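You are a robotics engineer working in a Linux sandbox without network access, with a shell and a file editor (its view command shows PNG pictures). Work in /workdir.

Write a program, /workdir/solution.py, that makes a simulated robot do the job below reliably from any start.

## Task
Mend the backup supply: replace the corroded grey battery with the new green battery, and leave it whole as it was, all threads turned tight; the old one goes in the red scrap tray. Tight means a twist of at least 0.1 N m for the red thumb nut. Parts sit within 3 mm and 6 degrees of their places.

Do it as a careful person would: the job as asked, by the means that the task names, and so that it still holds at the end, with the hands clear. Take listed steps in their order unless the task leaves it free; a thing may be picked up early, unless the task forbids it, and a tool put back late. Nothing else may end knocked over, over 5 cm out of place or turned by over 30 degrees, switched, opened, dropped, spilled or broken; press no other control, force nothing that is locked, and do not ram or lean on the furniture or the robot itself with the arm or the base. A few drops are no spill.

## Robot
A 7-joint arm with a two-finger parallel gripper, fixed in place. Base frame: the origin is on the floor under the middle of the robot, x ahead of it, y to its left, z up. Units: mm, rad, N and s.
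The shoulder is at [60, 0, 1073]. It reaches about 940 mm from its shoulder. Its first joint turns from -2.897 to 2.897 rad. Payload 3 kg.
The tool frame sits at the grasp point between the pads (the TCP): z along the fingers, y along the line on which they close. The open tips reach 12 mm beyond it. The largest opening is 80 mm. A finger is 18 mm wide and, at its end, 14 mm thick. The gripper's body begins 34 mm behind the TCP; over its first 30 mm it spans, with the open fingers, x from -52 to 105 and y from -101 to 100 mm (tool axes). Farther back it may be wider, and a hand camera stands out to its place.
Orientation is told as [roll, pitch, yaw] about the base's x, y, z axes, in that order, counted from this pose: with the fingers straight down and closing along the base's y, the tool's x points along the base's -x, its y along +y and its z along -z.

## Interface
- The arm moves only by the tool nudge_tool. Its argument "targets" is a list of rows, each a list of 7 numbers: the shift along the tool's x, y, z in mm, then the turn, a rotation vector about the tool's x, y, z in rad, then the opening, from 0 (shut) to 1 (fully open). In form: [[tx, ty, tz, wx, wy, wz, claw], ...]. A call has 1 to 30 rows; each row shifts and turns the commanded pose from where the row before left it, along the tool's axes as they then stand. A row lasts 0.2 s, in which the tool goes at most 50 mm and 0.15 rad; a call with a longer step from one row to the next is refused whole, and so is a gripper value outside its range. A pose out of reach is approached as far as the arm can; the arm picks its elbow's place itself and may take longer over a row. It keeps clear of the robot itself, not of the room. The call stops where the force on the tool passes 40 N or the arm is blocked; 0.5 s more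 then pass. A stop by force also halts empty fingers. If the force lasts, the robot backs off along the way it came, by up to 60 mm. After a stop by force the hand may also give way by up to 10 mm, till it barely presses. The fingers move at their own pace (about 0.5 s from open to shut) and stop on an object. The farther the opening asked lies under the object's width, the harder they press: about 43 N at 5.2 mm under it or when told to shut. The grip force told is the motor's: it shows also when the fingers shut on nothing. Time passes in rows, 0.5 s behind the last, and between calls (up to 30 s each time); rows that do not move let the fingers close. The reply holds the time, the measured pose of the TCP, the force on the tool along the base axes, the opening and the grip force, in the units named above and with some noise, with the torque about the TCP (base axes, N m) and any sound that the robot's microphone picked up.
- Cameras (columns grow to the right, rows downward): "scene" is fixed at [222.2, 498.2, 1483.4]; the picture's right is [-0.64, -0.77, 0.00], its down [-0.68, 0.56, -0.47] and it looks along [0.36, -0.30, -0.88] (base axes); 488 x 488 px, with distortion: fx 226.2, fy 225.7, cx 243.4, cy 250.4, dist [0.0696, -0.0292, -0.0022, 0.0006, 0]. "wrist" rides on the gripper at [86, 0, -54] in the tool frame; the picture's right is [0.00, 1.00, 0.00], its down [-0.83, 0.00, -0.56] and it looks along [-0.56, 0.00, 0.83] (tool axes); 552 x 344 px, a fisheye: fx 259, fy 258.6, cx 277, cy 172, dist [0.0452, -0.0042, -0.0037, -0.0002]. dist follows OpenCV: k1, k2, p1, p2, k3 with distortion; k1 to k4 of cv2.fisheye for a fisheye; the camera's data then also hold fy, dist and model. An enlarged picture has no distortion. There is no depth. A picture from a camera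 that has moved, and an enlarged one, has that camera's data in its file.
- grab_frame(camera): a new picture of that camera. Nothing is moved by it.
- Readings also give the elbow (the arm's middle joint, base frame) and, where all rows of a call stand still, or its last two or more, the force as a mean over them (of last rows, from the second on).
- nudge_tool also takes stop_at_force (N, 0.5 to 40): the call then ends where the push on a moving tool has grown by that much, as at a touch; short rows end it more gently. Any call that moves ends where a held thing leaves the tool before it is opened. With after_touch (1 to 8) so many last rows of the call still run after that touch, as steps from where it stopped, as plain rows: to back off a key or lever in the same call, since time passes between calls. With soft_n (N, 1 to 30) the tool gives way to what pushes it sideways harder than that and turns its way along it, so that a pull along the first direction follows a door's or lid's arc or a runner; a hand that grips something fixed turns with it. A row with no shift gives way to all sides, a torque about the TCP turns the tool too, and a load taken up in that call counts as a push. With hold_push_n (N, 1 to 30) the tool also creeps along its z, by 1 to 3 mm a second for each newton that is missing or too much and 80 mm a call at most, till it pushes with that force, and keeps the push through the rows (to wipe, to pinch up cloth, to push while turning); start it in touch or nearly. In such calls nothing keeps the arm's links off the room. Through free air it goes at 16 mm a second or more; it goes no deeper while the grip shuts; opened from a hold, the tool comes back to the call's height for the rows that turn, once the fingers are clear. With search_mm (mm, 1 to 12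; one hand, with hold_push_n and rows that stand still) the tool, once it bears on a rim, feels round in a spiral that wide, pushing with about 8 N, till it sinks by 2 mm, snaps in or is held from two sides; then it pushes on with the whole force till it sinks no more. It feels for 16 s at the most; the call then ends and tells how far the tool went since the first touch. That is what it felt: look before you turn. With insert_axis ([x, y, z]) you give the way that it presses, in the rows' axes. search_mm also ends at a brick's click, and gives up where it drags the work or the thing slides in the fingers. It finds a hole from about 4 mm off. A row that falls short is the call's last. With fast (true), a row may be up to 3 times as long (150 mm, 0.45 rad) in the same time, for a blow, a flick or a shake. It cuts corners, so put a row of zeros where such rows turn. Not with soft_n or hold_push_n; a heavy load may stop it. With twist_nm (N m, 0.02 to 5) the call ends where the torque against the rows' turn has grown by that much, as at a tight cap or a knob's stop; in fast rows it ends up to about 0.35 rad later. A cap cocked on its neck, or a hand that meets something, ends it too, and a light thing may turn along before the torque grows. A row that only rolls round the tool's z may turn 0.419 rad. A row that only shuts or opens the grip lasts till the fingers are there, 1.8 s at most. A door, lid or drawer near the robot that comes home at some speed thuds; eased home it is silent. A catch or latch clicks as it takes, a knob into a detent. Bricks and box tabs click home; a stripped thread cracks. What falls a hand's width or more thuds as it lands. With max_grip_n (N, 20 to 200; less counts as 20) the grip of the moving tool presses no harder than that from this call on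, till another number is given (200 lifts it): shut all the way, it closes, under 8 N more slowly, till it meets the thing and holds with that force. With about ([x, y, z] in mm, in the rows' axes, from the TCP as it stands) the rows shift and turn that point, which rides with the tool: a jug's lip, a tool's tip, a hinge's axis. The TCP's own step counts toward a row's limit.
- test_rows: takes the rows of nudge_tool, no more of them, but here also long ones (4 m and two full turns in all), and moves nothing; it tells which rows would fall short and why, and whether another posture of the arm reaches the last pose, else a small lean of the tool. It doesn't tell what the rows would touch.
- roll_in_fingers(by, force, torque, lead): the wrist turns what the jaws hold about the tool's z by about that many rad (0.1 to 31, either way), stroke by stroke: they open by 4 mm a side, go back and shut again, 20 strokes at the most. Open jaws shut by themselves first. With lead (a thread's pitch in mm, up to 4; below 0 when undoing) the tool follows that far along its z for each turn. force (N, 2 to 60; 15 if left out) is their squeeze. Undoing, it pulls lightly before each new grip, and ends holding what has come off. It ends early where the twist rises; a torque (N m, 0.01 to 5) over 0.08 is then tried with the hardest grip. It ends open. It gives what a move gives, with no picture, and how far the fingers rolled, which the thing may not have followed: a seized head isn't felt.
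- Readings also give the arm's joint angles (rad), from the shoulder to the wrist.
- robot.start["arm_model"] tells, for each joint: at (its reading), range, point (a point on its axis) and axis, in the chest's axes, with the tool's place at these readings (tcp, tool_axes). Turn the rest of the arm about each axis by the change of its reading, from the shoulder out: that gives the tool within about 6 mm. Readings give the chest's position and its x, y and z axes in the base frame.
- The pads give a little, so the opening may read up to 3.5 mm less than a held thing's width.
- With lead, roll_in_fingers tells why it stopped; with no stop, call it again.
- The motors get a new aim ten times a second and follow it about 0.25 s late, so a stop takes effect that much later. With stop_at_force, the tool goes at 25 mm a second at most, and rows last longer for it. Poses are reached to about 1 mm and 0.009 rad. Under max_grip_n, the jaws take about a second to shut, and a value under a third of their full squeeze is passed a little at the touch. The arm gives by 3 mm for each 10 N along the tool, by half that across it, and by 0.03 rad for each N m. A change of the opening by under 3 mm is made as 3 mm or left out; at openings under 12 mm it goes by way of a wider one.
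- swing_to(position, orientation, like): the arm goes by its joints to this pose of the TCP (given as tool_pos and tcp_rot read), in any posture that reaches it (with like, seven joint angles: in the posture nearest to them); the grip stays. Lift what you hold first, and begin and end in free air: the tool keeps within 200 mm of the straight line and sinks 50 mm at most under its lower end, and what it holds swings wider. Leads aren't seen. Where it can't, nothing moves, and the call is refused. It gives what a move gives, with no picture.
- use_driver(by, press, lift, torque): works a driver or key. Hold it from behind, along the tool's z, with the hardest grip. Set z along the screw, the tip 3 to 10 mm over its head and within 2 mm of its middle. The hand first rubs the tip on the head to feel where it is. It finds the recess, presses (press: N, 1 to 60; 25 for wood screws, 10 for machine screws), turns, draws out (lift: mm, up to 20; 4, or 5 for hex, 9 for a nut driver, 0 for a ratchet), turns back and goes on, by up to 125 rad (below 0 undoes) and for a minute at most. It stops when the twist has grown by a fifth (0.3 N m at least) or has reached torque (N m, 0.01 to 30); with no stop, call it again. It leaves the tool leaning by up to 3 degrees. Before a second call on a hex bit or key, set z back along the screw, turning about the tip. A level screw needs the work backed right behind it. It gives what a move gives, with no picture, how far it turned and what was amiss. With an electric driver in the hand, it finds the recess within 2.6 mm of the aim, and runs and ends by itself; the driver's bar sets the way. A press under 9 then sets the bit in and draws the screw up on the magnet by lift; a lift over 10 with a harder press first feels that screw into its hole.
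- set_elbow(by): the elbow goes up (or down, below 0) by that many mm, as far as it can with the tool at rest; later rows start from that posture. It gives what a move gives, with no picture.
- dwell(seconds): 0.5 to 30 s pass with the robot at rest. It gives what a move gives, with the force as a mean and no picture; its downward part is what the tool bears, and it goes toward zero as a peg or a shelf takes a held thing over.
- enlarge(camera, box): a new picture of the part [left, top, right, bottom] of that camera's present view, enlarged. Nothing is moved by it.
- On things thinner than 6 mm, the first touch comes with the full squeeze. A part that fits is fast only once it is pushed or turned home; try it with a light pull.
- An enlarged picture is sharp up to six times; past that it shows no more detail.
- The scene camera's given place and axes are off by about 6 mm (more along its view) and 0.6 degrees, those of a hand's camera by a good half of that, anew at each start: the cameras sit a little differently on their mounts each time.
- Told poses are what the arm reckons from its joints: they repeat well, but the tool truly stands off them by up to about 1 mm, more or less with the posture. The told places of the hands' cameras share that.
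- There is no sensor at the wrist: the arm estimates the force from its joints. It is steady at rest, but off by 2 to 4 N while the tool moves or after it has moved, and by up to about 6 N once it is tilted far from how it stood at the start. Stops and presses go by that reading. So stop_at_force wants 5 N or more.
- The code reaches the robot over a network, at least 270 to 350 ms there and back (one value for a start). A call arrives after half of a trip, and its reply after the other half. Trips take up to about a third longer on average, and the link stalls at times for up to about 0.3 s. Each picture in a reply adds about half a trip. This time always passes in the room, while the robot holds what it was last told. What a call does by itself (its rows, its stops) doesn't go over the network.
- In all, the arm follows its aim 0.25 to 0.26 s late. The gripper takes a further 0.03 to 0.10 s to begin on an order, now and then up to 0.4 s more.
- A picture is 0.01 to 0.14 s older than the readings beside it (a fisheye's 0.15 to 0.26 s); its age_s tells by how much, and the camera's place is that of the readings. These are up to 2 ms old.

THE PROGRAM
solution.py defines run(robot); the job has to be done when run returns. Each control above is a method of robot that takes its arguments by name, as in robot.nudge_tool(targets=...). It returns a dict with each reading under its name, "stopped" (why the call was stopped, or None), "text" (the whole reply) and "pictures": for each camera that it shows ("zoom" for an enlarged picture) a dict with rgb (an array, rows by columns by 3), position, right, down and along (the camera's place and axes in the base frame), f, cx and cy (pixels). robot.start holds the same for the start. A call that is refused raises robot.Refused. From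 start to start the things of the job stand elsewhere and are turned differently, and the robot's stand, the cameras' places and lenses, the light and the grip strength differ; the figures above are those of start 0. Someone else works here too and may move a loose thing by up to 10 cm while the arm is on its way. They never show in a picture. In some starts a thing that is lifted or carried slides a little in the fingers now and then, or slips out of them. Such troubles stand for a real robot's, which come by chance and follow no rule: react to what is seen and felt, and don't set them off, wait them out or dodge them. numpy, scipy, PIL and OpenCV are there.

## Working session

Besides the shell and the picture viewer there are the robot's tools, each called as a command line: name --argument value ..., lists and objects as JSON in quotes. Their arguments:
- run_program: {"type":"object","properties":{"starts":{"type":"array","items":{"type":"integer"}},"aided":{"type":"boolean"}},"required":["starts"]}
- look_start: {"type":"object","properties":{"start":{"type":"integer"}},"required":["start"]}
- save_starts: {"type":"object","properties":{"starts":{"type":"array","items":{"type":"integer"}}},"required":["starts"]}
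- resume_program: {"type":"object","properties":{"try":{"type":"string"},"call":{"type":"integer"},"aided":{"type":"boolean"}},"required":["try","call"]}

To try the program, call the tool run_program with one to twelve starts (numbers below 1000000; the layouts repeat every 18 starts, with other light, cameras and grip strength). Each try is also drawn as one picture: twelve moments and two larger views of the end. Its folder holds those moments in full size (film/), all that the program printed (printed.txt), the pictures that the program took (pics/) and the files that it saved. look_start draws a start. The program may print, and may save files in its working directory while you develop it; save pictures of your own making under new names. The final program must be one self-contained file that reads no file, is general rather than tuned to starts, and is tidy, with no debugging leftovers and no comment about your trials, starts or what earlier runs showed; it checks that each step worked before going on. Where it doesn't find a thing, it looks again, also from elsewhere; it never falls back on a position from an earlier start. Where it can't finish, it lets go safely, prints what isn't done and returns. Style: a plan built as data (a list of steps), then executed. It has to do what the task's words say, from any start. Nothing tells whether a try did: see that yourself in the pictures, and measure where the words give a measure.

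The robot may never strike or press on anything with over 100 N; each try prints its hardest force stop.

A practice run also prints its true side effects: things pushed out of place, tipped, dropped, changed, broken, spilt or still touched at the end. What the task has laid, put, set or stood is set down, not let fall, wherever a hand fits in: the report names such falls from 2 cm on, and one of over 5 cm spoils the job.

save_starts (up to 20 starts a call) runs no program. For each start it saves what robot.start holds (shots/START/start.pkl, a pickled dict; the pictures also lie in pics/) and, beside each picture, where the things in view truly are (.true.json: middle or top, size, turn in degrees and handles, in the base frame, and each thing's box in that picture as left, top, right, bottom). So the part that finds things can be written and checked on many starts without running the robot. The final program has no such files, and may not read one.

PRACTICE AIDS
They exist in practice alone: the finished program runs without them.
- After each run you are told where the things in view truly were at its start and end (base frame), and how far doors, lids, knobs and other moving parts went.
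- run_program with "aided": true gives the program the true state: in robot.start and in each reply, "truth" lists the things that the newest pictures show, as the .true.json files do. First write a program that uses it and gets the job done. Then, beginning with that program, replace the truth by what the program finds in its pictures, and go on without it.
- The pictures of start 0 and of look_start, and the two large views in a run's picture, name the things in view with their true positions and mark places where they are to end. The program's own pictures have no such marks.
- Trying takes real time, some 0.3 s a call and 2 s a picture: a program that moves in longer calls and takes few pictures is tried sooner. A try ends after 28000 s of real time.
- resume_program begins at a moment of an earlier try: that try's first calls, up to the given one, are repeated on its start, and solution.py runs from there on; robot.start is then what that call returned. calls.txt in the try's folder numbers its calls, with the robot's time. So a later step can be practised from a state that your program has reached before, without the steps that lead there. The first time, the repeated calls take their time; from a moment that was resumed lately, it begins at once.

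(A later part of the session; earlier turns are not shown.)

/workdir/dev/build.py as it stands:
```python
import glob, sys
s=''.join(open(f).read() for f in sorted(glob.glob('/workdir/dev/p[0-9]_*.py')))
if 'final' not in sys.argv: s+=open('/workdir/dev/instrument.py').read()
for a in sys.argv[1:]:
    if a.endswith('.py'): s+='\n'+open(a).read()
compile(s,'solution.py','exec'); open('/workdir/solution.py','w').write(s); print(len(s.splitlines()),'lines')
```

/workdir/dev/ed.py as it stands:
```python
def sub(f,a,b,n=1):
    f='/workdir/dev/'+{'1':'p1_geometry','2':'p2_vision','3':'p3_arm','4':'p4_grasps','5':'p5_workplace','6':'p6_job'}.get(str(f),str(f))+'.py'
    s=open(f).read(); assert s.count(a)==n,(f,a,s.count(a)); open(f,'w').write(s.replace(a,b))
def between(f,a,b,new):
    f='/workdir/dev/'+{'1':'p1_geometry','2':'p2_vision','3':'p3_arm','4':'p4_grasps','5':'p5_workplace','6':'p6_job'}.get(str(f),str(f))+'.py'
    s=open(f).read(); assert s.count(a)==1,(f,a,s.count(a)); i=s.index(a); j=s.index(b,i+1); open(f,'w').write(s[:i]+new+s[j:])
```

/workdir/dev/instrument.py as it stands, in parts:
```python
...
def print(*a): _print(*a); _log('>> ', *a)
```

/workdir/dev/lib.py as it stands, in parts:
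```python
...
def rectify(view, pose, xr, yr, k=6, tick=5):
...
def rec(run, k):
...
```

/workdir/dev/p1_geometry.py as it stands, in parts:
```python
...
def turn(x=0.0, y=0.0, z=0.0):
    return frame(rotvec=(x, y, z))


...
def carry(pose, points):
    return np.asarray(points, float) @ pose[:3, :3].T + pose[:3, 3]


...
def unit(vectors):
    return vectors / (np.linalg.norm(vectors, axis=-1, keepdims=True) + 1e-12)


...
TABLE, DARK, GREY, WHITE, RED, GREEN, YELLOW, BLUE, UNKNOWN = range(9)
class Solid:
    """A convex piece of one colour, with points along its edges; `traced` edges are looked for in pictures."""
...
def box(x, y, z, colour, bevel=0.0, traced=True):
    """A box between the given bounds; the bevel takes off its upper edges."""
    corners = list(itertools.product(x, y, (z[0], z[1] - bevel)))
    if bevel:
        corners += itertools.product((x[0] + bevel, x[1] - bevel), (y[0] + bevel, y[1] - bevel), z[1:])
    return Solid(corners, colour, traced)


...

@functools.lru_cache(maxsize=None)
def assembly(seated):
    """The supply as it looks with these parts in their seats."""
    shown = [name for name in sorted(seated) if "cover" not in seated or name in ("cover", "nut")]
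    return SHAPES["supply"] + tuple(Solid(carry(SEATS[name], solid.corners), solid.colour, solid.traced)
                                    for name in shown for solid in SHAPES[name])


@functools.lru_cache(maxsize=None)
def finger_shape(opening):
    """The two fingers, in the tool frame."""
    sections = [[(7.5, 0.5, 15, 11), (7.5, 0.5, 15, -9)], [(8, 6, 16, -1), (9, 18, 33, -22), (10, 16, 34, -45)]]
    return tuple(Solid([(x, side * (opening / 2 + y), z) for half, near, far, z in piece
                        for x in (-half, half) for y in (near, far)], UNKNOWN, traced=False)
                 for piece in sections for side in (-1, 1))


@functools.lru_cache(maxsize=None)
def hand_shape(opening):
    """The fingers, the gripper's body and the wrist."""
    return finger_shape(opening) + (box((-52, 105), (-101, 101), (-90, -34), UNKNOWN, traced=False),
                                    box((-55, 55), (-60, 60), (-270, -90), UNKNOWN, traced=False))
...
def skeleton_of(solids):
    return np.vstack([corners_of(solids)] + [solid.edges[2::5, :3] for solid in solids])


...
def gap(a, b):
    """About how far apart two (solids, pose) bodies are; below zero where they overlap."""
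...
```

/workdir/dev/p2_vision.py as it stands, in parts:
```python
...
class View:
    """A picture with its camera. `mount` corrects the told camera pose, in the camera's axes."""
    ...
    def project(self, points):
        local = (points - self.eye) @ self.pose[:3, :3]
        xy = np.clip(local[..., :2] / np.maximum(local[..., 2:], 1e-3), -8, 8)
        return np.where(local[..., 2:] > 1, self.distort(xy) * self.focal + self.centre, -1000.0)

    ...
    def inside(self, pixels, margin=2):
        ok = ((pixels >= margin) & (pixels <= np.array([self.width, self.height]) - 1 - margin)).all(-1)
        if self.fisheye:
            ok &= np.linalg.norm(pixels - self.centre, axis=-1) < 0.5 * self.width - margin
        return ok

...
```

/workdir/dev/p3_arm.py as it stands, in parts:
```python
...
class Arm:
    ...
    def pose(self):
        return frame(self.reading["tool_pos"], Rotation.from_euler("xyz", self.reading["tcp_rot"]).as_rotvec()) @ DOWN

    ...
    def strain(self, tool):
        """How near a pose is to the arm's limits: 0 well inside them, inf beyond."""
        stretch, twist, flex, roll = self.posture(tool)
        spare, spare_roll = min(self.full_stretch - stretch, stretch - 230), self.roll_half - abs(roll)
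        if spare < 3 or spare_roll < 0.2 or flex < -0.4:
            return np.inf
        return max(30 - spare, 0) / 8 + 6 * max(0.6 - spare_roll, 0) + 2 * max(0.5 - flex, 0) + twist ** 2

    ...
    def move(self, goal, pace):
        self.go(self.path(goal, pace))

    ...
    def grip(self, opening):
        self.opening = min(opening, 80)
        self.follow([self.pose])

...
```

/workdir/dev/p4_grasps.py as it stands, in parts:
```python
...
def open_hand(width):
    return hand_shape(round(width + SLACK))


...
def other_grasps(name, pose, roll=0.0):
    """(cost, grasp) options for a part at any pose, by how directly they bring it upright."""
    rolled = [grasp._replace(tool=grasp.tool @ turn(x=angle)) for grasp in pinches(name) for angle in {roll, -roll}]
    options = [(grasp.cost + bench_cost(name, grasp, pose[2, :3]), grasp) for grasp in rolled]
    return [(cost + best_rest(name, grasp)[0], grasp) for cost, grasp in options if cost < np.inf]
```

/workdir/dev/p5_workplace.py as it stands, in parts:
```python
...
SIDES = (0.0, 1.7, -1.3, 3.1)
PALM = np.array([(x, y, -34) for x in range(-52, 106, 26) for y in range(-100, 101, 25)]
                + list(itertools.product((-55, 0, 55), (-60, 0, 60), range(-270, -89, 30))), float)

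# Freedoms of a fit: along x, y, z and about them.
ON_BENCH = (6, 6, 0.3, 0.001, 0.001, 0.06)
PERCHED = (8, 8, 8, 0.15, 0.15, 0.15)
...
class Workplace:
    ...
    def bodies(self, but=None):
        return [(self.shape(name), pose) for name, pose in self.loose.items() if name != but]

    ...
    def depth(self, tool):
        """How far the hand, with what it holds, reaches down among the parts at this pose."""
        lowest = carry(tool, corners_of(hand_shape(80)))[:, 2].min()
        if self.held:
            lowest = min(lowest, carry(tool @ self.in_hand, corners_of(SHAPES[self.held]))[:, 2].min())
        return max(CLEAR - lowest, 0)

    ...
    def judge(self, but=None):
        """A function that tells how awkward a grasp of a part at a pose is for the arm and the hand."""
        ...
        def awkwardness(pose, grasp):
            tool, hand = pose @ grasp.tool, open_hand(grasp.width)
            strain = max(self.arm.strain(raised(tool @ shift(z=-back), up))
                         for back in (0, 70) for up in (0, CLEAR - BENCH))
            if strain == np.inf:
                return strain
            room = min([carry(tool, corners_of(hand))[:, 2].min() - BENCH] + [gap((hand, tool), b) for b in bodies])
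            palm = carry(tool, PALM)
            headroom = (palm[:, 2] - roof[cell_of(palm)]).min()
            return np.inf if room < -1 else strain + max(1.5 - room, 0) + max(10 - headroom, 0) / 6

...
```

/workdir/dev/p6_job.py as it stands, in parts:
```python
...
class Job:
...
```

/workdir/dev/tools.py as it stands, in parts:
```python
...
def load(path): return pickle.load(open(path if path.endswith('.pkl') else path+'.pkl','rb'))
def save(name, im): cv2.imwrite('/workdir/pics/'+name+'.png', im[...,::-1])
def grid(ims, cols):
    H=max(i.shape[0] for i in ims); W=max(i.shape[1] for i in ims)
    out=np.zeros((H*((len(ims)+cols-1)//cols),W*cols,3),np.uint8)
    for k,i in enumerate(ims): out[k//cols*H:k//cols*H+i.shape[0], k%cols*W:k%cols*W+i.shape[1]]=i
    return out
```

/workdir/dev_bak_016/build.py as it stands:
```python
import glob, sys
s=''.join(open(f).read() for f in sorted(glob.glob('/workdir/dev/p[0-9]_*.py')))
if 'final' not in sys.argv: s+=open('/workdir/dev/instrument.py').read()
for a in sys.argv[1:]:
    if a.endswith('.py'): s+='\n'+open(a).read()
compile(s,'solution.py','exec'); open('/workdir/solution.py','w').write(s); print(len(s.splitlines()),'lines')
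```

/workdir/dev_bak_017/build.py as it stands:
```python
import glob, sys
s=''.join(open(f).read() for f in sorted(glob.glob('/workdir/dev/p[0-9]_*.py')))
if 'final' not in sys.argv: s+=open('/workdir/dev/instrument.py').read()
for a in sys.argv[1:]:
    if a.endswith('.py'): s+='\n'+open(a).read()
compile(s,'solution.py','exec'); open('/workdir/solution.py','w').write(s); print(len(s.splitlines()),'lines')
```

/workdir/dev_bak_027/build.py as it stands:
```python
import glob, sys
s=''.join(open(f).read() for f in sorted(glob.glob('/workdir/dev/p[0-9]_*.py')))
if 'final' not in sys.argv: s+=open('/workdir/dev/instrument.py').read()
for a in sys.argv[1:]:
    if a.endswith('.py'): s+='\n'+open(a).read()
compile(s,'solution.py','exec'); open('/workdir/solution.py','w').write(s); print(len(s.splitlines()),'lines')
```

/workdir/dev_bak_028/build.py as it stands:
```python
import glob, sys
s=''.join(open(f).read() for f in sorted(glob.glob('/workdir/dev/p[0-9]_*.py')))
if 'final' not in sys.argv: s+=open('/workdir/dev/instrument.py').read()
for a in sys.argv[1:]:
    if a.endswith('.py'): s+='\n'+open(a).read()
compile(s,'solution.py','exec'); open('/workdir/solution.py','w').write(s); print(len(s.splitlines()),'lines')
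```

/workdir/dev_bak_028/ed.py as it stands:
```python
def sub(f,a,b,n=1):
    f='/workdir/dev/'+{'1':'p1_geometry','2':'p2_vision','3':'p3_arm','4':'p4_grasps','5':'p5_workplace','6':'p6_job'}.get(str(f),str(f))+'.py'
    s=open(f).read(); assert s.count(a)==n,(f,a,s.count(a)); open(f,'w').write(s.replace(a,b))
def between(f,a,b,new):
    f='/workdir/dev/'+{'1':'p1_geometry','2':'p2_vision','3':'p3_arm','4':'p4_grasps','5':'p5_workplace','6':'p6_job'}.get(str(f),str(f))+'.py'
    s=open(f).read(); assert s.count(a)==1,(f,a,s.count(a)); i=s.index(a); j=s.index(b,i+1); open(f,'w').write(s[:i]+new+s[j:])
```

```bash
cd /workdir && for s in 44 50 49; do echo "#### $s"; python3 dev/ev.py 29 $s | grep -n "DROP\|cannot" | head -12; done; python3 dev/ev.py 29 50 55 75
```

```text
#### 44
17:>>  DROP nut at [467.0 -339.7 872.0|0.1 0.1 114.0] in supply [215.3 -17.7 132.0|0.1 0.1 -137.0]
27:>>  DROP cover at [395.0 -431.4 872.0|0.0 0.0 -174.2] in supply [325.5 -54.4 132.1|0.0 0.0 -65.1]
37:>>  DROP link at [576.1 -74.7 854.5|-0.0 -0.5 -109.0] in supply [-70.8 -0.1 114.1|-0.0 -0.1 0.1]
53:>>  DROP old battery at [565.6 -103.9 806.3|0.2 -0.0 -109.0] in supply [-39.9 -0.6 66.3|0.1 -0.1 0.1]
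70:>>  DROP new battery at [565.4 26.8 877.3|-1.0 5.8 -175.8] in supply [-163.3 -43.6 137.3|-1.0 5.8 -66.6]
91:>>  DROP link at [605.2 -19.4 872.1|-0.0 -0.0 -105.5] in supply [-132.6 8.6 132.4|0.0 0.0 3.8]
97:>>  Tried to plug the link in, but the fingers cannot get at the link.
100:>>  Tried to plug the link in, but the fingers cannot get at the link.
103:>>  Tried to plug the link in, but the fingers cannot get at the link.
106:>>  Tried to plug the link in, but the fingers cannot get at the link.
109:>>  Tried to plug the link in, but the fingers cannot get at the link.
#### 50
36:>>  DROP link at [544.8 -3.2 872.1|-0.1 0.0 -121.9] in supply [-97.7 -45.0 132.2|-0.1 -0.0 11.5]
41:>>  Tried to pull out the link, but the fingers cannot get at the link.
44:>>  Tried to pull out the link, but the fingers cannot get at the link.
47:>>  Tried to pull out the link, but the fingers cannot get at the link.
50:>>  Tried to pull out the link, but the fingers cannot get at the link.
53:>>  Tried to pull out the link, but the fingers cannot get at the link.
#### 49
26:>>  DROP cover at [520.7 75.7 872.3|-0.1 0.2 -133.2] in supply [-39.9 -37.2 132.2|-0.1 0.2 6.4]
44:>>  DROP link at [685.0 63.8 872.3|0.1 0.1 -95.8] in supply [-157.5 78.6 132.3|0.1 0.1 43.7]
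54:>>  DROP old battery at [572.1 -139.6 873.8|-0.3 2.0 -177.6] in supply [60.7 159.9 133.8|-0.3 2.0 -37.9]
79:>>  DROP new battery at [718.8 186.1 872.2|-0.1 -0.1 -111.5] in supply [-262.1 6.8 132.3|-0.1 -0.1 28.2]
107:>>  DROP link at [739.7 122.7 926.7|-137.4 -66.4 -61.4] in supply [-237.5 68.4 186.6|-137.4 -66.5 78.4]
145:>>  DROP cover at [497.2 30.2 872.1|-0.0 0.0 -136.5] in supply [7.1 -17.4 132.4|-0.0 -0.0 3.1]
150:>>  Tried to put the cover on, but the fingers cannot get at the cover.
153:>>  Tried to put the cover on, but the fingers cannot get at the cover.
156:>>  Tried to put the cover on, but the fingers cannot get at the cover.
159:>>  Tried to put the cover on, but the fingers cannot get at the cover.
162:>>  Tried to put the cover on, but the fingers cannot get at the cover.
   #56 nudge {saf: 6.0 n: 12 o: 0} -> [443.2 -380.8 808.3] [0.002 -0.002 0.007] F[-2.7 0.3 0.8] w15.6 TOUCH
    landed 0.48 over
   #60 p15 cover 4.0 q 0.95 [439.6 -380.5 740.1|0.0 -0.0 -179.9] err 0.6 -0.5 0.6 yaw 0.1 tilt 0
== pull out the link (call 60, t 298.3)
    grasp link [0.0 0.0 39.0|0.0 0.0 90.0] w18 posture [416.42   0.     0.44   1.44] (0.1s)
   #63 p16 supply 4.0 q 0.97 [510.5 -105.0 739.9|-0.0 0.0 -133.4] err 0.5 -0.0 0.4 yaw -0.4 tilt 0
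   #65 p17 supply 4.0 q 0.97 [510.6 -105.0 739.9|0.0 0.0 -133.3] err 0.6 -0.0 0.4 yaw -0.3 tilt 0
   #68 nudge {n: 12 o: 0} -> [560.1 -53.0 843.4] [0.0 -0.005 -0.751] F[0.6 -1.2 -0.7] w17.2  {heard: pop}
    parking link [500.0 140.0 740.0|0.0 0.0 -90.0] room 117 (7.4s)
>>  DROP link at [544.8 -3.2 872.1|-0.1 0.0 -121.9] in supply [-97.7 -45.0 132.2|-0.1 -0.0 11.5]
>>  Tried to pull out the link, but the part has slipped out of the fingers.
   #74 p18 link 12.0 q 0.93 [620.2 85.1 749.0|-107.6 -90.0 -169.7] err 0.6 -1.2 -0.0 yaw -72.7 tilt 90
    spot link True [620.1 85.1 749.0|-103.4 90.0 159.4] (5.0s)
== pull out the link (call 74, t 331.0)
>>  Tried to pull out the link, but the fingers cannot get at the link.
```

```bash
cd /workdir && cat dev/tools.py | head -30; ls runs/029_start50 | head -50 | tr '\n' ' '; cat > dev/st.py <<'EOF'
exec(open('/workdir/dev/lib.py').read())
import pickle
def job_at(run, start, call):
    """A Job in the state that the log saved at the start of a step."""
    d = f'/workdir/runs/{run:03d}_start{start}'
    S = pickle.load(open(f'/workdir/shots/{start % 18}/start.pkl', 'rb'))
    class R: pass
    r = R(); r.start = S; job = Job(r)
    st = pickle.load(open(f'{d}/state{call:03d}.pkl', 'rb'))
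    for k, v in st.items():
        if k != 'opening': setattr(job.work, k, v.astype(float) if k in ('bare', 'seen') else v)
    return job
EOF
cat > /tmp/d1.py <<'EOF'
exec(open('/workdir/dev/st.py').read())
job=job_at(29,50,74); w=job.work; name='link'; pose=w.pose(name)
print(np.round(pose,2))
aw=w.judge(but=name)
for roll in (0,0.14):
    o=sorted(other_grasps(name,pose,roll),key=lambda o:o[0]); print(len(o))
    for c,g in o[:60:3]:
        tool=pose@g.tool
        print(round(c,1),g.width,np.round(tool[:3,3]),np.round(tool[:3,2],2),round(job.arm.strain(tool),1),[round(gap((open_hand(g.width),tool),b),1) for b in w.bodies(name)],round(aw(pose,g),1))
EOF
python3 /tmp/d1.py
```

```text
import pickle, json, glob, sys, os
import numpy as np, cv2
def load(path): return pickle.load(open(path if path.endswith('.pkl') else path+'.pkl','rb'))
def save(name, im): cv2.imwrite('/workdir/pics/'+name+'.png', im[...,::-1])
def grid(ims, cols):
    H=max(i.shape[0] for i in ims); W=max(i.shape[1] for i in ims)
    out=np.zeros((H*((len(ims)+cols-1)//cols),W*cols,3),np.uint8)
    for k,i in enumerate(ims): out[k//cols*H:k//cols*H+i.shape[0], k%cols*W:k%cols*W+i.shape[1]]=i
    return out
calls.txt film film.png log.txt map028.png map048.png map069.png pics printed.txt solution.py state000.pkl state010.pkl state012.pkl state014.pkl state038.pkl state060.pkl state074.pkl state076.pkl state079.pkl state082.pkl state085.pkl v001.pkl v002.pkl v003.pkl v004.pkl v005.pkl v006.pkl v007.pkl v008.pkl v009.pkl v010.pkl v011.pkl v012.pkl v013.pkl v014.pkl v015.pkl v016.pkl v017.pkl v018.pkl v019.pkl v020.pkl v021.pkl v022.pkl [[-0.0000e+00  9.9000e-01 -1.3000e-01  6.2012e+02]
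 [ 0.0000e+00 -1.3000e-01 -9.9000e-01  8.5140e+01]
 [-1.0000e+00 -0.0000e+00 -0.0000e+00  7.4900e+02]
 [ 0.0000e+00  0.0000e+00  0.0000e+00  1.0000e+00]]
40
23.6 14 [601.  53. 756.] [ 0.4  -0.05 -0.91] 1.8 [np.float64(-25.9), np.float64(10.1), np.float64(205.6), np.float64(142.6), np.float64(192.1)] inf
24.0 14 [630.  50. 757.] [-0.31  0.04 -0.95] 0.0 [np.float64(0.8), np.float64(-17.5), np.float64(161.6), np.float64(88.0), np.float64(233.7)] inf
40.6 14 [604.  53. 757.] [-0.  0. -1.] 0.3 [np.float64(-14.5), np.float64(-1.6), np.float64(176.5), np.float64(106.4), np.float64(214.8)] inf
40.6 14 [628.  50. 757.] [-0.  0. -1.] 0.2 [np.float64(-16.7), np.float64(-1.6), np.float64(183.2), np.float64(114.8), np.float64(208.3)] inf
40.6 14 [603.  53. 757.] [ 0.1  -0.01 -0.99] 0.6 [np.float64(-16.7), np.float64(1.7), np.float64(180.6), np.float64(111.7), np.float64(211.5)] inf
40.6 14 [629.  50. 757.] [-0.1   0.01 -0.99] 0.0 [np.float64(-4.9), np.float64(-7.1), np.float64(168.1), np.float64(96.2), np.float64(226.0)] inf
40.8 14 [626.  50. 757.] [ 0.21 -0.03 -0.98] 0.9 [np.float64(-20.8), np.float64(-0.0), np.float64(189.7), np.float64(122.6), np.float64(200.9)] inf
40.8 14 [606.  53. 757.] [-0.21  0.03 -0.98] 0.0 [np.float64(-10.1), np.float64(-17.6), np.float64(168.3), np.float64(95.7), np.float64(221.5)] inf
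41.0 14 [625.  50. 757.] [ 0.31 -0.04 -0.95] 1.5 [np.float64(-26.8), np.float64(1.2), np.float64(192.8), np.float64(126.1), np.float64(197.5)] inf
41.0 14 [606.  53. 757.] [-0.31  0.04 -0.95] 0.0 [np.float64(-5.8), np.float64(-24.9), np.float64(164.5), np.float64(90.5), np.float64(224.7)] inf
41.3 14 [625.  50. 756.] [ 0.4  -0.05 -0.91] 1.8 [np.float64(-28.0), np.float64(2.2), np.float64(195.7), np.float64(129.5), np.float64(194.3)] inf
41.3 14 [607.  53. 756.] [-0.4   0.05 -0.91] 0.0 [np.float64(-5.6), np.float64(-27.9), np.float64(160.8), np.float64(85.6), np.float64(227.8)] inf
41.7 14 [624.  50. 756.] [ 0.5  -0.06 -0.87] inf [np.float64(-23.9), np.float64(3.4), np.float64(188.4), np.float64(121.0), np.float64(202.4)] inf
42.8 14 [623.  50. 755.] [ 0.58 -0.07 -0.81] inf [np.float64(-26.8), np.float64(5.6), np.float64(191.5), np.float64(124.6), np.float64(198.9)] inf
64
26.6 14 [602.  53. 757.] [ 0.19 -0.16 -0.97] 1.2 [np.float64(-9.3), np.float64(-8.3), np.float64(214.1), np.float64(147.3), np.float64(214.7)] inf
26.6 14 [629.  50. 757.] [-0.19  0.16 -0.97] 0.7 [np.float64(-10.0), np.float64(-3.5), np.float64(147.3), np.float64(75.8), np.float64(213.2)] inf
26.7 14 [630.  50. 757.] [-0.32 -0.1  -0.94] 0.0 [np.float64(8.6), np.float64(-25.8), np.float64(178.7), np.float64(103.6), np.float64(249.6)] inf
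42.1 14 [604.  53. 757.] [-0.02 -0.14 -0.99] 0.2 [np.float64(-8.4), np.float64(-13.2), np.float64(206.6), np.float64(138.2), np.float64(220.5)] inf
42.1 14 [628.  50. 757.] [-0.02 -0.14 -0.99] 0.1 [np.float64(-2.2), np.float64(-13.6), np.float64(188.1), np.float64(115.4), np.float64(238.3)] inf
42.1 14 [628.  50. 757.] [ 0.02  0.14 -0.99] 1.5 [np.float64(-12.9), np.float64(5.7), np.float64(154.2), np.float64(84.7), np.float64(205.1)] inf
43.6 14 [603.  53. 757.] [ 0.12  0.13 -0.98] 0.8 [np.float64(-24.6), np.float64(10.4), np.float64(178.2), np.float64(115.0), np.float64(182.8)] inf
43.6 14 [605.  53. 757.] [-0.12 -0.13 -0.98] 0.0 [np.float64(-4.4), np.float64(-16.2), np.float64(202.7), np.float64(133.3), np.float64(223.6)] inf
43.6 14 [605.  53. 757.] [-0.09  0.15 -0.98] 0.1 [np.float64(-24.5), np.float64(0.7), np.float64(169.9), np.float64(104.6), np.float64(189.3)] inf
43.6 14 [627.  50. 757.] [ 0.12  0.13 -0.98] 2.4 [np.float64(-16.9), np.float64(8.3), np.float64(157.7), np.float64(89.1), np.float64(201.0)] inf
43.6 14 [629.  50. 757.] [-0.09  0.15 -0.98] 0.1 [np.float64(-24.1), np.float64(2.1), np.float64(162.9), np.float64(95.6), np.float64(195.0)] inf
45.1 14 [606.  53. 757.] [-0.22 -0.11 -0.97] 0.0 [np.float64(-0.4), np.float64(-26.6), np.float64(185.1), np.float64(110.9), np.float64(237.8)] inf
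45.1 14 [626.  50. 757.] [ 0.19 -0.16 -0.97] 1.0 [np.float64(-6.4), np.float64(-11.6), np.float64(194.6), np.float64(123.3), np.float64(230.7)] inf
45.1 14 [606.  53. 757.] [-0.19  0.16 -0.97] 0.8 [np.float64(-14.7), np.float64(-8.4), np.float64(151.0), np.float64(79.8), np.float64(204.5)] inf
45.1 14 [626.  50. 757.] [ 0.22  0.11 -0.97] inf [np.float64(-22.7), np.float64(11.3), np.float64(161.3), np.float64(93.6), np.float64(196.9)] inf
46.4 14 [606.  53. 757.] [-0.32 -0.1  -0.94] 0.0 [np.float64(3.0), np.float64(-28.0), np.float64(181.5), np.float64(106.1), np.float64(240.9)] inf
46.4 14 [625.  50. 757.] [ 0.29 -0.18 -0.94] 1.7 [np.float64(-9.0), np.float64(-10.4), np.float64(197.9), np.float64(127.3), np.float64(226.9)] inf
46.4 14 [606.  53. 757.] [-0.29  0.18 -0.94] 0.7 [np.float64(-14.4), np.float64(-15.7), np.float64(147.1), np.float64(74.3), np.float64(207.8)] inf
46.4 14 [625.  50. 757.] [ 0.32  0.1  -0.94] 0.8 [np.float64(-23.9), np.float64(12.7), np.float64(164.8), np.float64(97.9), np.float64(192.8)] inf
47.7 14 [607.  53. 756.] [-0.42 -0.09 -0.9 ] 0.0 [np.float64(5.8), np.float64(-25.5), np.float64(190.8), np.float64(118.3), np.float64(233.1)] inf
```

```bash
cd /workdir && grep -H "left the tool" runs/0[12][0-9]_start*/log.txt | grep -v "^runs/02[89]" | sed -E 's/F\[[^]]*\] M\[[^]]*\]//; s/j357.*//' | cut -c1-200 | head -40; echo; grep -c "" /dev/null; for f in runs/027_start*/log.txt; do grep -H "slipped" $f | grep ">>" | cut -c1-140; done
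```

```text
runs/017_start16/log.txt:  #68 t309.3 nudge {'stop_at_force': 8.0, 'n': 24, 'sum': [2.31, 0.07, 119.13, -0.0, -0.01, -0.0], 'o': 0} -> [360.5, 559.5, 788.8] [0.003, -0.011, 1.686]  w0.0 j7 -0.365 stop
runs/017_start5/log.txt:  #220 t963.5 nudge {'n': 3, 'sum': [0.48, 0.13, -20.4, -0.0, -0.0, 0.0], 'o': 0} -> [582.1, 361.3, 887.6] [0.002, -0.004, -0.803]  w0.0 j7 1.306 stopped in row 3: the held thi
runs/017_start5/log.txt:!!  Trouble('the move was stopped: stopped in row 3: the held thing left the tool; the commanded pose is now the measured one')
runs/027_start21/log.txt:  #65 t310.2 nudge {'n': 6, 'sum': [0.14, 0.48, -68.49, 0.0, -0.0, -0.0], 'o': 0} -> [441.0, -120.8, 930.1] [0.005, 0.002, 1.459]  w0.0 
runs/027_start21/log.txt:  #187 t587.0 nudge {'n': 9, 'sum': [-0.0, 0.58, -116.68, 0.0, 0.0, -0.0], 'o': 0} -> [442.8, -478.2, 880.1] [0.005, -0.002, 0.52]  w0.0 
runs/027_start23/log.txt:  #195 t574.7 nudge {'n': 9, 'sum': [0.46, 0.35, -116.23, 0.0, -0.0, 0.0], 'o': 0} -> [257.6, 562.1, 859.7] [0.002, 0.004, 2.627]  w0.0 
runs/027_start23/log.txt:  #228 t650.0 nudge {'n': 26, 'sum': [-145.83, 99.46, -0.03, 0.0, -0.0, -2.35], 'o': 0} -> [594.4, 341.8, 887.8] [-0.005, 0.005, 2.641]  w0.0 
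runs/027_start24/log.txt:  #116 t439.8 nudge {'n': 16, 'sum': [66.81, -114.31, -0.82, 0.22, -0.15, -1.14], 'o': 0} -> [681.9, 45.4, 920.9] [0.042, 0.25, -0.601]  w0.0 
runs/027_start29/log.txt:  #118 t421.3 nudge {'n': 9, 'sum': [45.58, 0.21, -107.2, 0.0, -0.0, 0.0], 'o': 0} -> [464.8, 687.1, 867.8] [0.004, 0.398, -1.009]  w0.0 
runs/027_start31/log.txt:  #163 t521.5 nudge {'n': 9, 'sum': [-0.0, -0.81, -116.42, -0.0, -0.0, 0.0], 'o': 0} -> [399.9, 283.2, 877.8] [-0.007, 0.0, 1.569]  w0.0 

0
runs/027_start21/log.txt:>>  Tried to lift off the cover, but the part has slipped out of the fingers.
runs/027_start21/log.txt:>>  Tried to put the cover on, but the part has slipped out of the fingers.
runs/027_start23/log.txt:>>  Tried to put the cover on, but the part has slipped out of the fingers.
runs/027_start23/log.txt:>>  Tried to turn the thumb nut on tight, but the part has slipped out of the fingers.
runs/027_start24/log.txt:>>  Tried to put the new battery in, but the part has slipped out of the fingers.
runs/027_start29/log.txt:>>  Tried to put the new battery in, but the part has slipped out of the fingers.
runs/027_start31/log.txt:>>  Tried to put the cover on, but the part has slipped out of the fingers.
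```

```bash
cd /workdir && ls runs/029_start49/film; python3 -c "
import cv2
im=cv2.imread('runs/029_start49/film.png'); print(im.shape)"; python3 dev/ev.py 29 49 283 300 | head -30
```

```text
00_0s.png
01_23s.png
02_45s.png
03_232s.png
04_281s.png
05_332s.png
06_392s.png
07_463s.png
08_545s.png
09_675s.png
10_790s.png
11_913s.png
(1000, 1280, 3)
   #284 p60 supply 4.0 q 0.95 [513.9 21.7 739.7|-0.0 0.1 -139.7] err -0.1 0.7 0.2 yaw -0.7 tilt 0
    in seat [0.1 -0.4 0.3|-0.1 -0.1 0.1] sup 97
== put the cover on (call 284, t 810.5)
    grasp cover [-3.0 0.0 62.0|0.0 0.0 180.0] w16 posture [388.37   0.     0.33  -0.08] (0.1s)
   #288 p61 cover 4.0 q 0.81 [420.1 300.3 740.2|-0.0 0.0 -90.5] err 1.1 0.3 0.7 yaw -0.5 tilt 0
   #290 p62 cover 4.0 q 0.96 [420.3 300.4 740.1|-0.0 -0.0 -90.5] err 1.3 0.4 0.6 yaw -0.5 tilt 0
>>  DROP cover at [497.2 30.2 872.1|-0.0 0.0 -136.5] in supply [7.1 -17.4 132.4|-0.0 -0.0 3.1]
>>  Tried to put the cover on, but the part has slipped out of the fingers.
```

View /workdir/runs/029_start49/film.png

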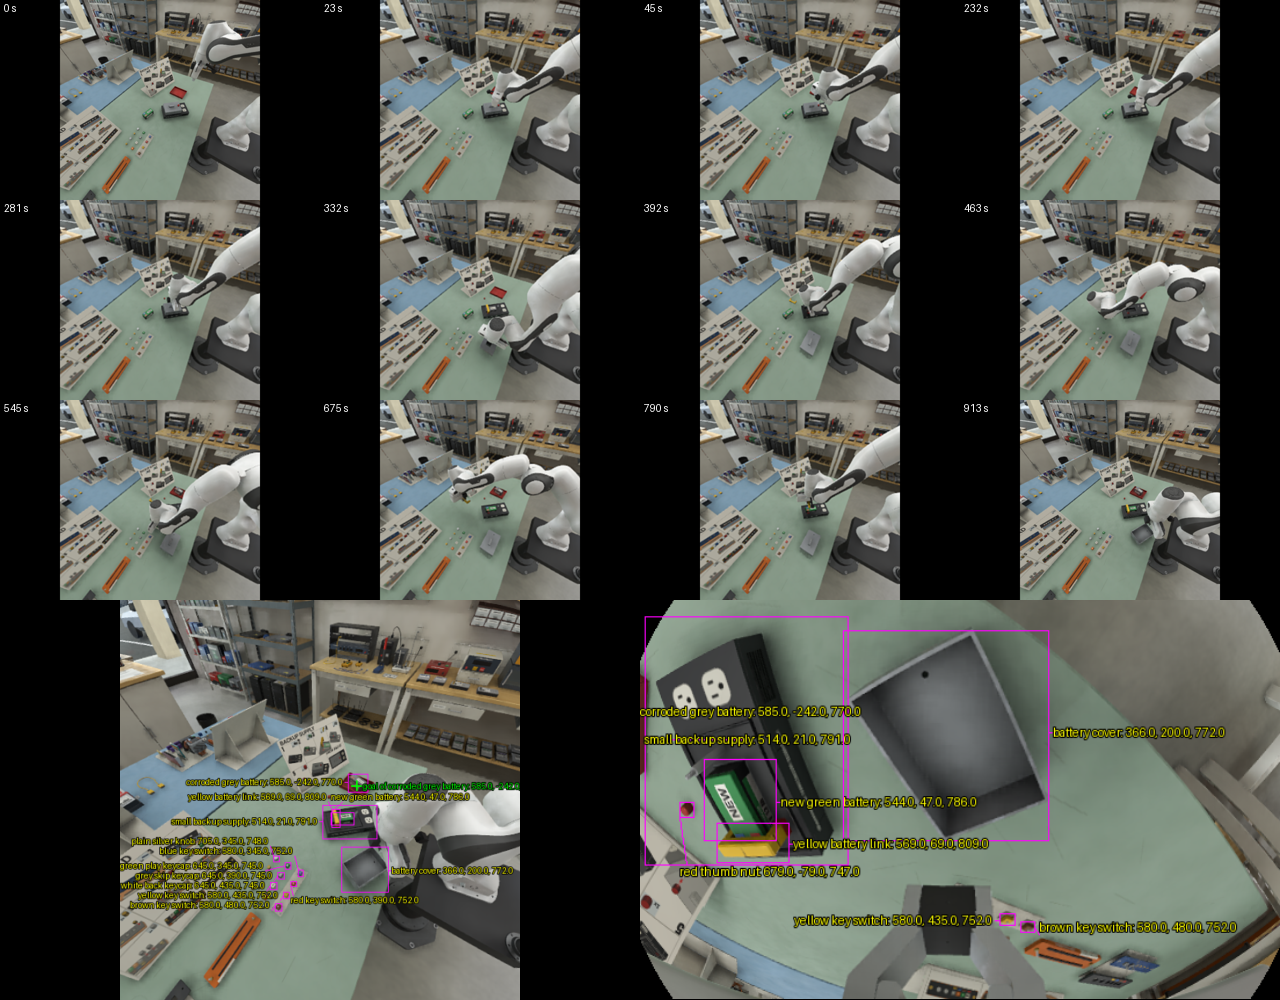

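```bash
cd /workdir && cat > /tmp/hand.py <<'EOF'

def run(robot):
    import pickle
    arm = Arm(robot); scene = View(robot.start["pictures"]["scene"])
    p = np.array([450., 60, 1050]); out = []
    d = unit(p + [0, 0, 60] - scene.eye); z = unit(np.array([0, 0, -1.]) + d[2] * d)
    for a in (0, np.pi / 2, np.pi, -np.pi / 2):
        T = np.eye(4); T[:3, 3] = p; T[:3, 2] = z; T[:3, 0] = d; T[:3, 1] = np.cross(z, d); T = T @ turn(z=a)
        if arm.strain(T) == np.inf: print('skip', a); continue
        arm.move(T, 30)
        for w in (36,):
            arm.grip(w)
            c = scene.project(carry(T, (20, 0, -70))[None])[0]
            r = robot.enlarge(camera="scene", box=[int(c[0] - 55), int(c[1] - 55), int(c[0] + 55), int(c[1] + 55)])
            out.append((arm.pose, w, r["pictures"]["zoom"]))
    pickle.dump(out, open('hand.pkl', 'wb'))
EOF
python3 dev/build.py final /tmp/hand.py
```

```text
1619 lines
```

run_program --starts '[0]' --aided true

```text
start 0: the program ran to its end; ended at 20 s after 9 calls; force stops 0; side effects: none; picture: runs/030_start0/film.png
truly, at the start (base frame, mm): small backup supply middle [617.0, 304.0, 791.0], turned -85.0 degrees; new green battery middle [463.0, 614.0, 766.0], turned -69.0 degrees; battery cover middle [615.0, 334.0, 820.0], turned -85.0 degrees; red thumb nut middle [619.0, 277.0, 842.0], turned -85.0 degrees; red scrap tray top [891.0, 212.0, 744.0], turned 135.0 degrees
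truly, at the end (base frame, mm): small backup supply middle [617.0, 304.0, 791.0], turned -85.0 degrees; new green battery middle [463.0, 614.0, 766.0], turned -69.0 degrees; battery cover middle [615.0, 334.0, 820.0], turned -85.0 degrees; red thumb nut middle [619.0, 277.0, 842.0], turned -85.0 degrees; red scrap tray top [891.0, 212.0, 744.0], turned 135.0 degrees
skip -1.5707963267948966
```

```bash
cd /workdir && python3 dev/build.py >/dev/null; cat > /tmp/h2.py <<'EOF'
exec(open('/workdir/dev/lib.py').read())
out=load('/workdir/runs/030_start0/hand'); ims=[]
for (T,w,p),ax in zip(out,('y','x','y')):
    v=View(p)
    A=np.eye(4); 
    A[:3,0]=(0,1,0) if ax=='y' else (1,0,0); A[:3,1]=(0,0,-1); A[:3,2]=np.cross(A[:3,0],A[:3,1])
    ims.append(rectify(v,T@A,(-125,135),(-25,190),k=2.4,tick=20))
save('m',grid(ims,3)[:, :]); print(out[0][2]['rgb'].shape)
EOF
python3 /tmp/h2.py
```

```text
(488, 488, 3)
```

View /workdir/pics/m.png

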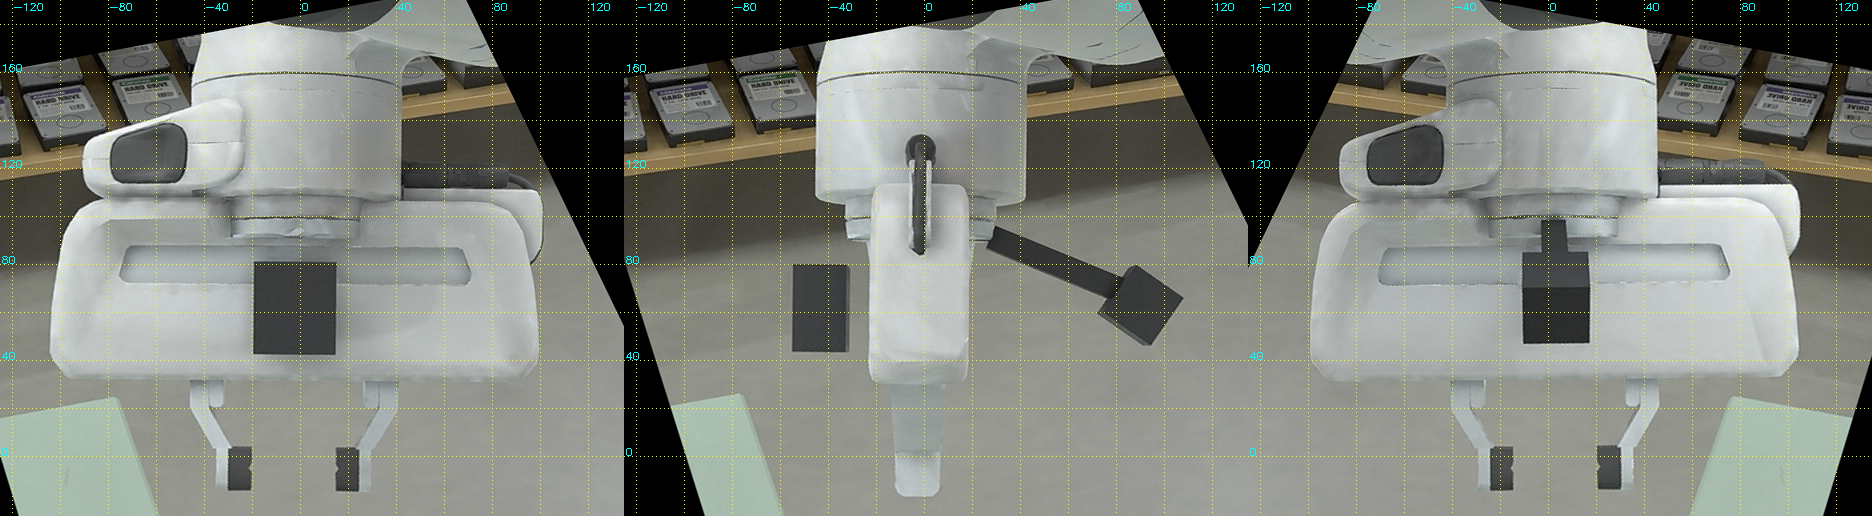

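```bash
cd /workdir && cat > /tmp/e3.py <<'EOF'
exec(open('/workdir/dev/ed.py').read())
between(1,'''@functools.lru_cache(maxsize=None)
def finger_shape''','''@functools.lru_cache(maxsize=None)
def corners_of''','''@functools.lru_cache(maxsize=None)
def finger_shape(opening):
    """The two fingers, in the tool frame; a section is its half width, its near and far side, and its depth."""
    sections = [[(8.5, 0.5, 14.5, 11.5), (8.5, 0.5, 14.5, -6.5)],
                [(9, 8, 15, -4), (10.5, 12, 26, -22), (11, 12, 26, -36)]]
    return tuple(Solid([(x, side * (opening / 2 + y), z) for half, near, far, z in piece
                        for x in (-half, half) for y in (near, far)], UNKNOWN, traced=False)
                 for piece in sections for side in (-1, 1))


# Behind the fingers: the gripper's body, the fitting on its back, the camera with its strut, and the wrist.
PALM = tuple(box(x, (-half, half), z, UNKNOWN, traced=False) for x, half, z in (
    ((-22, 22), 102, (-150, -34)), ((-53, -22), 18, (-85, -45)), ((74, 111), 16, (-85, -47)),
    ((22, 80), 6, (-100, -70)), ((-55, 55), 60, (-270, -105))))


def hand_shape(opening):
    return finger_shape(opening) + PALM


''')
between(5,'PALM = np.array','\n# Freedoms of a fit','')
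sub(5,'palm = carry(tool, PALM)','palm = carry(tool, skeleton_of(PALM))')
EOF
python3 /tmp/e3.py; sed -n 1,20p dev/p5_workplace.py; cat > /tmp/h3.py <<'EOF'
exec(open('/workdir/dev/lib.py').read())
def draw(v,T,solids,k):
    im=cv2.resize(np.clip(v.raw,0,255).astype(np.uint8),None,fx=k,fy=k,interpolation=cv2.INTER_CUBIC)
    for s in solids:
        px=v.project(carry(T,s.edges[:,:3])); px=np.round((px[v.inside(px)]+0.5)*k-0.5).astype(int)
        im[px[:,1],px[:,0]]=(255,0,255)
    return im
ims=[]
for k in (16,17,13):
    v,b,d=rec('/workdir/runs/029_start50',k); ims.append(draw(v,d['tool'],finger_shape(round(d['width'])),3)[:480,400:1250][::-1,::-1])
v,b,d=rec('/workdir/runs/029_start50',2); ims.append(draw(v,d['tool'],finger_shape(round(d['width'])),3)[:480,400:1250][::-1,::-1])
save('m',grid(ims,2))
EOF
python3 /tmp/h3.py
```

```text
# ---------------------------------------------------------------- what is where

CLEAR = BENCH + 132.0  # over this height nothing is in the way
CELL, CELLS = 10.0, 110
FAIR, SURE, SURE_OF_NUT = 0.5, 0.68, 0.9  # qualities of a match; the nut looks much alike from all sides
SIDES = (0.0, 1.7, -1.3, 3.1)

# Freedoms of a fit: along x, y, z and about them.
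ON_BENCH = (6, 6, 0.3, 0.001, 0.001, 0.06)
PERCHED = (8, 8, 8, 0.15, 0.15, 0.15)
UNCALIBRATED = (10, 10, 10, 0.01, 0.01, 0.05)
IN_SEAT = (0.5, 0.5, 3, 0.02, 0.02, 0.02)
HELD_FAST = (0.3, 0.3, 0.2, 0.001, 0.002, 0.003)
HELD_SLIPPED = (3, 0.4, 3, 0.004, 0.06, 0.006)
HELD_ASKEW = (3, 3, 3, 0.15, 0.1, 0.02)


def cell_of(points):
```

View /workdir/pics/m.png

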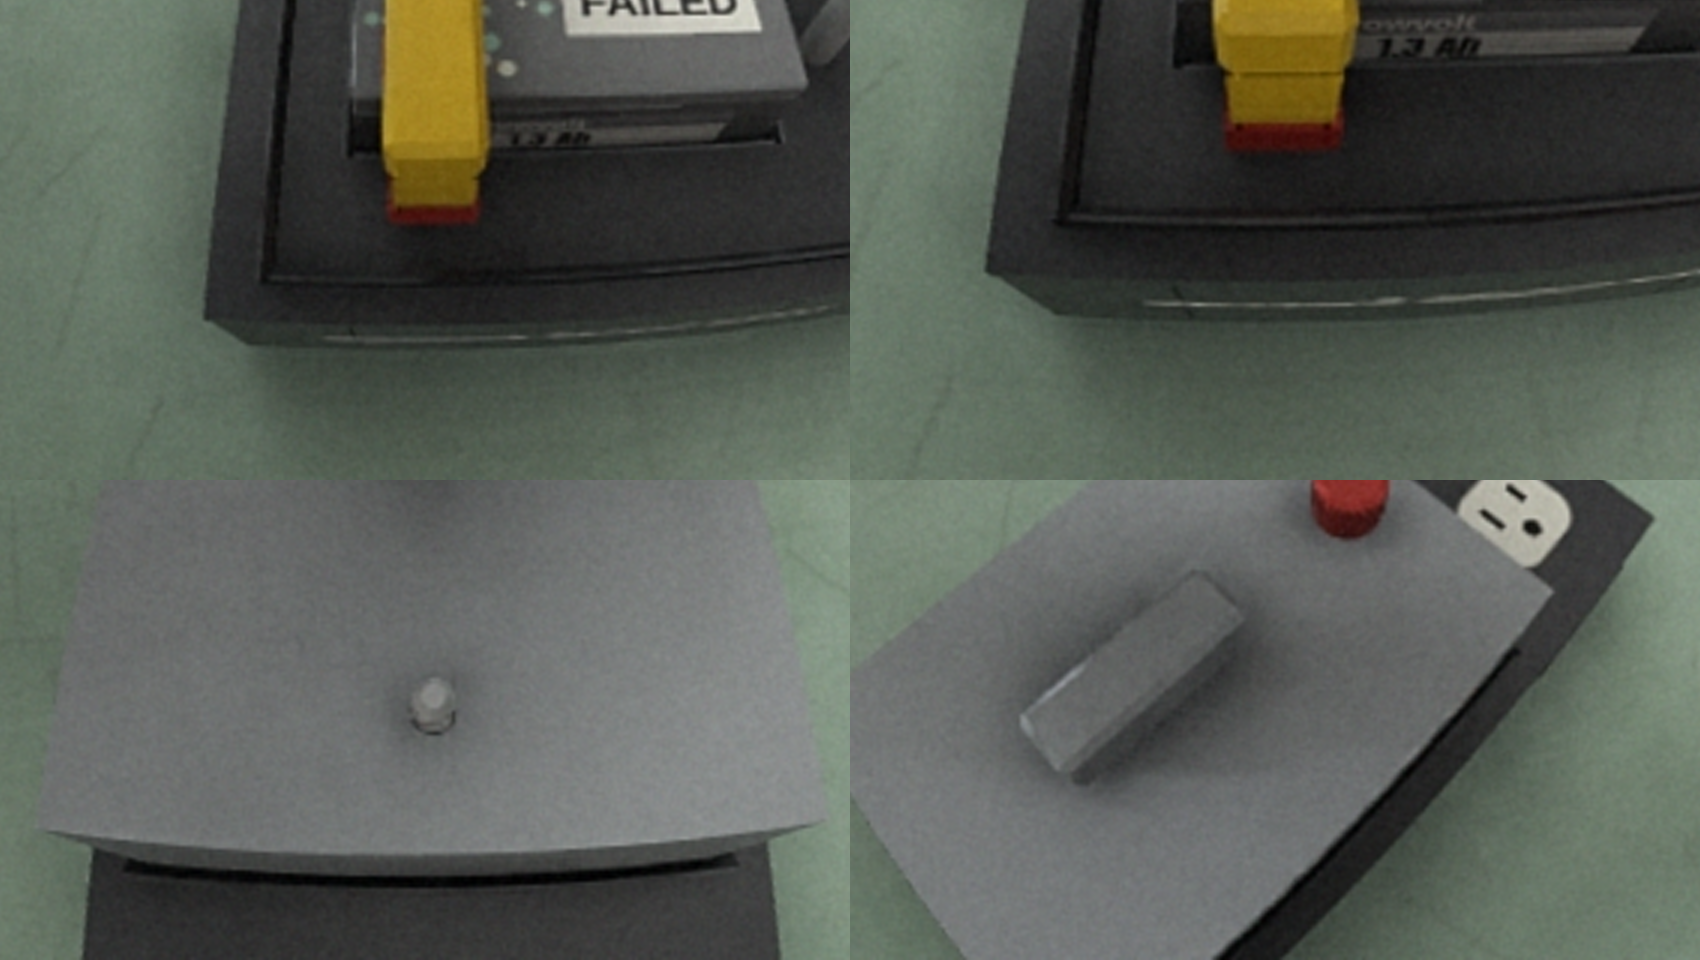

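```bash
cd /workdir && sed -i 's/\[:480,400:1250\]\[::-1,::-1\]/[600:,350:1300][::-1,::-1]/g' /tmp/h3.py && python3 /tmp/h3.py
```

```text
(no output)
```

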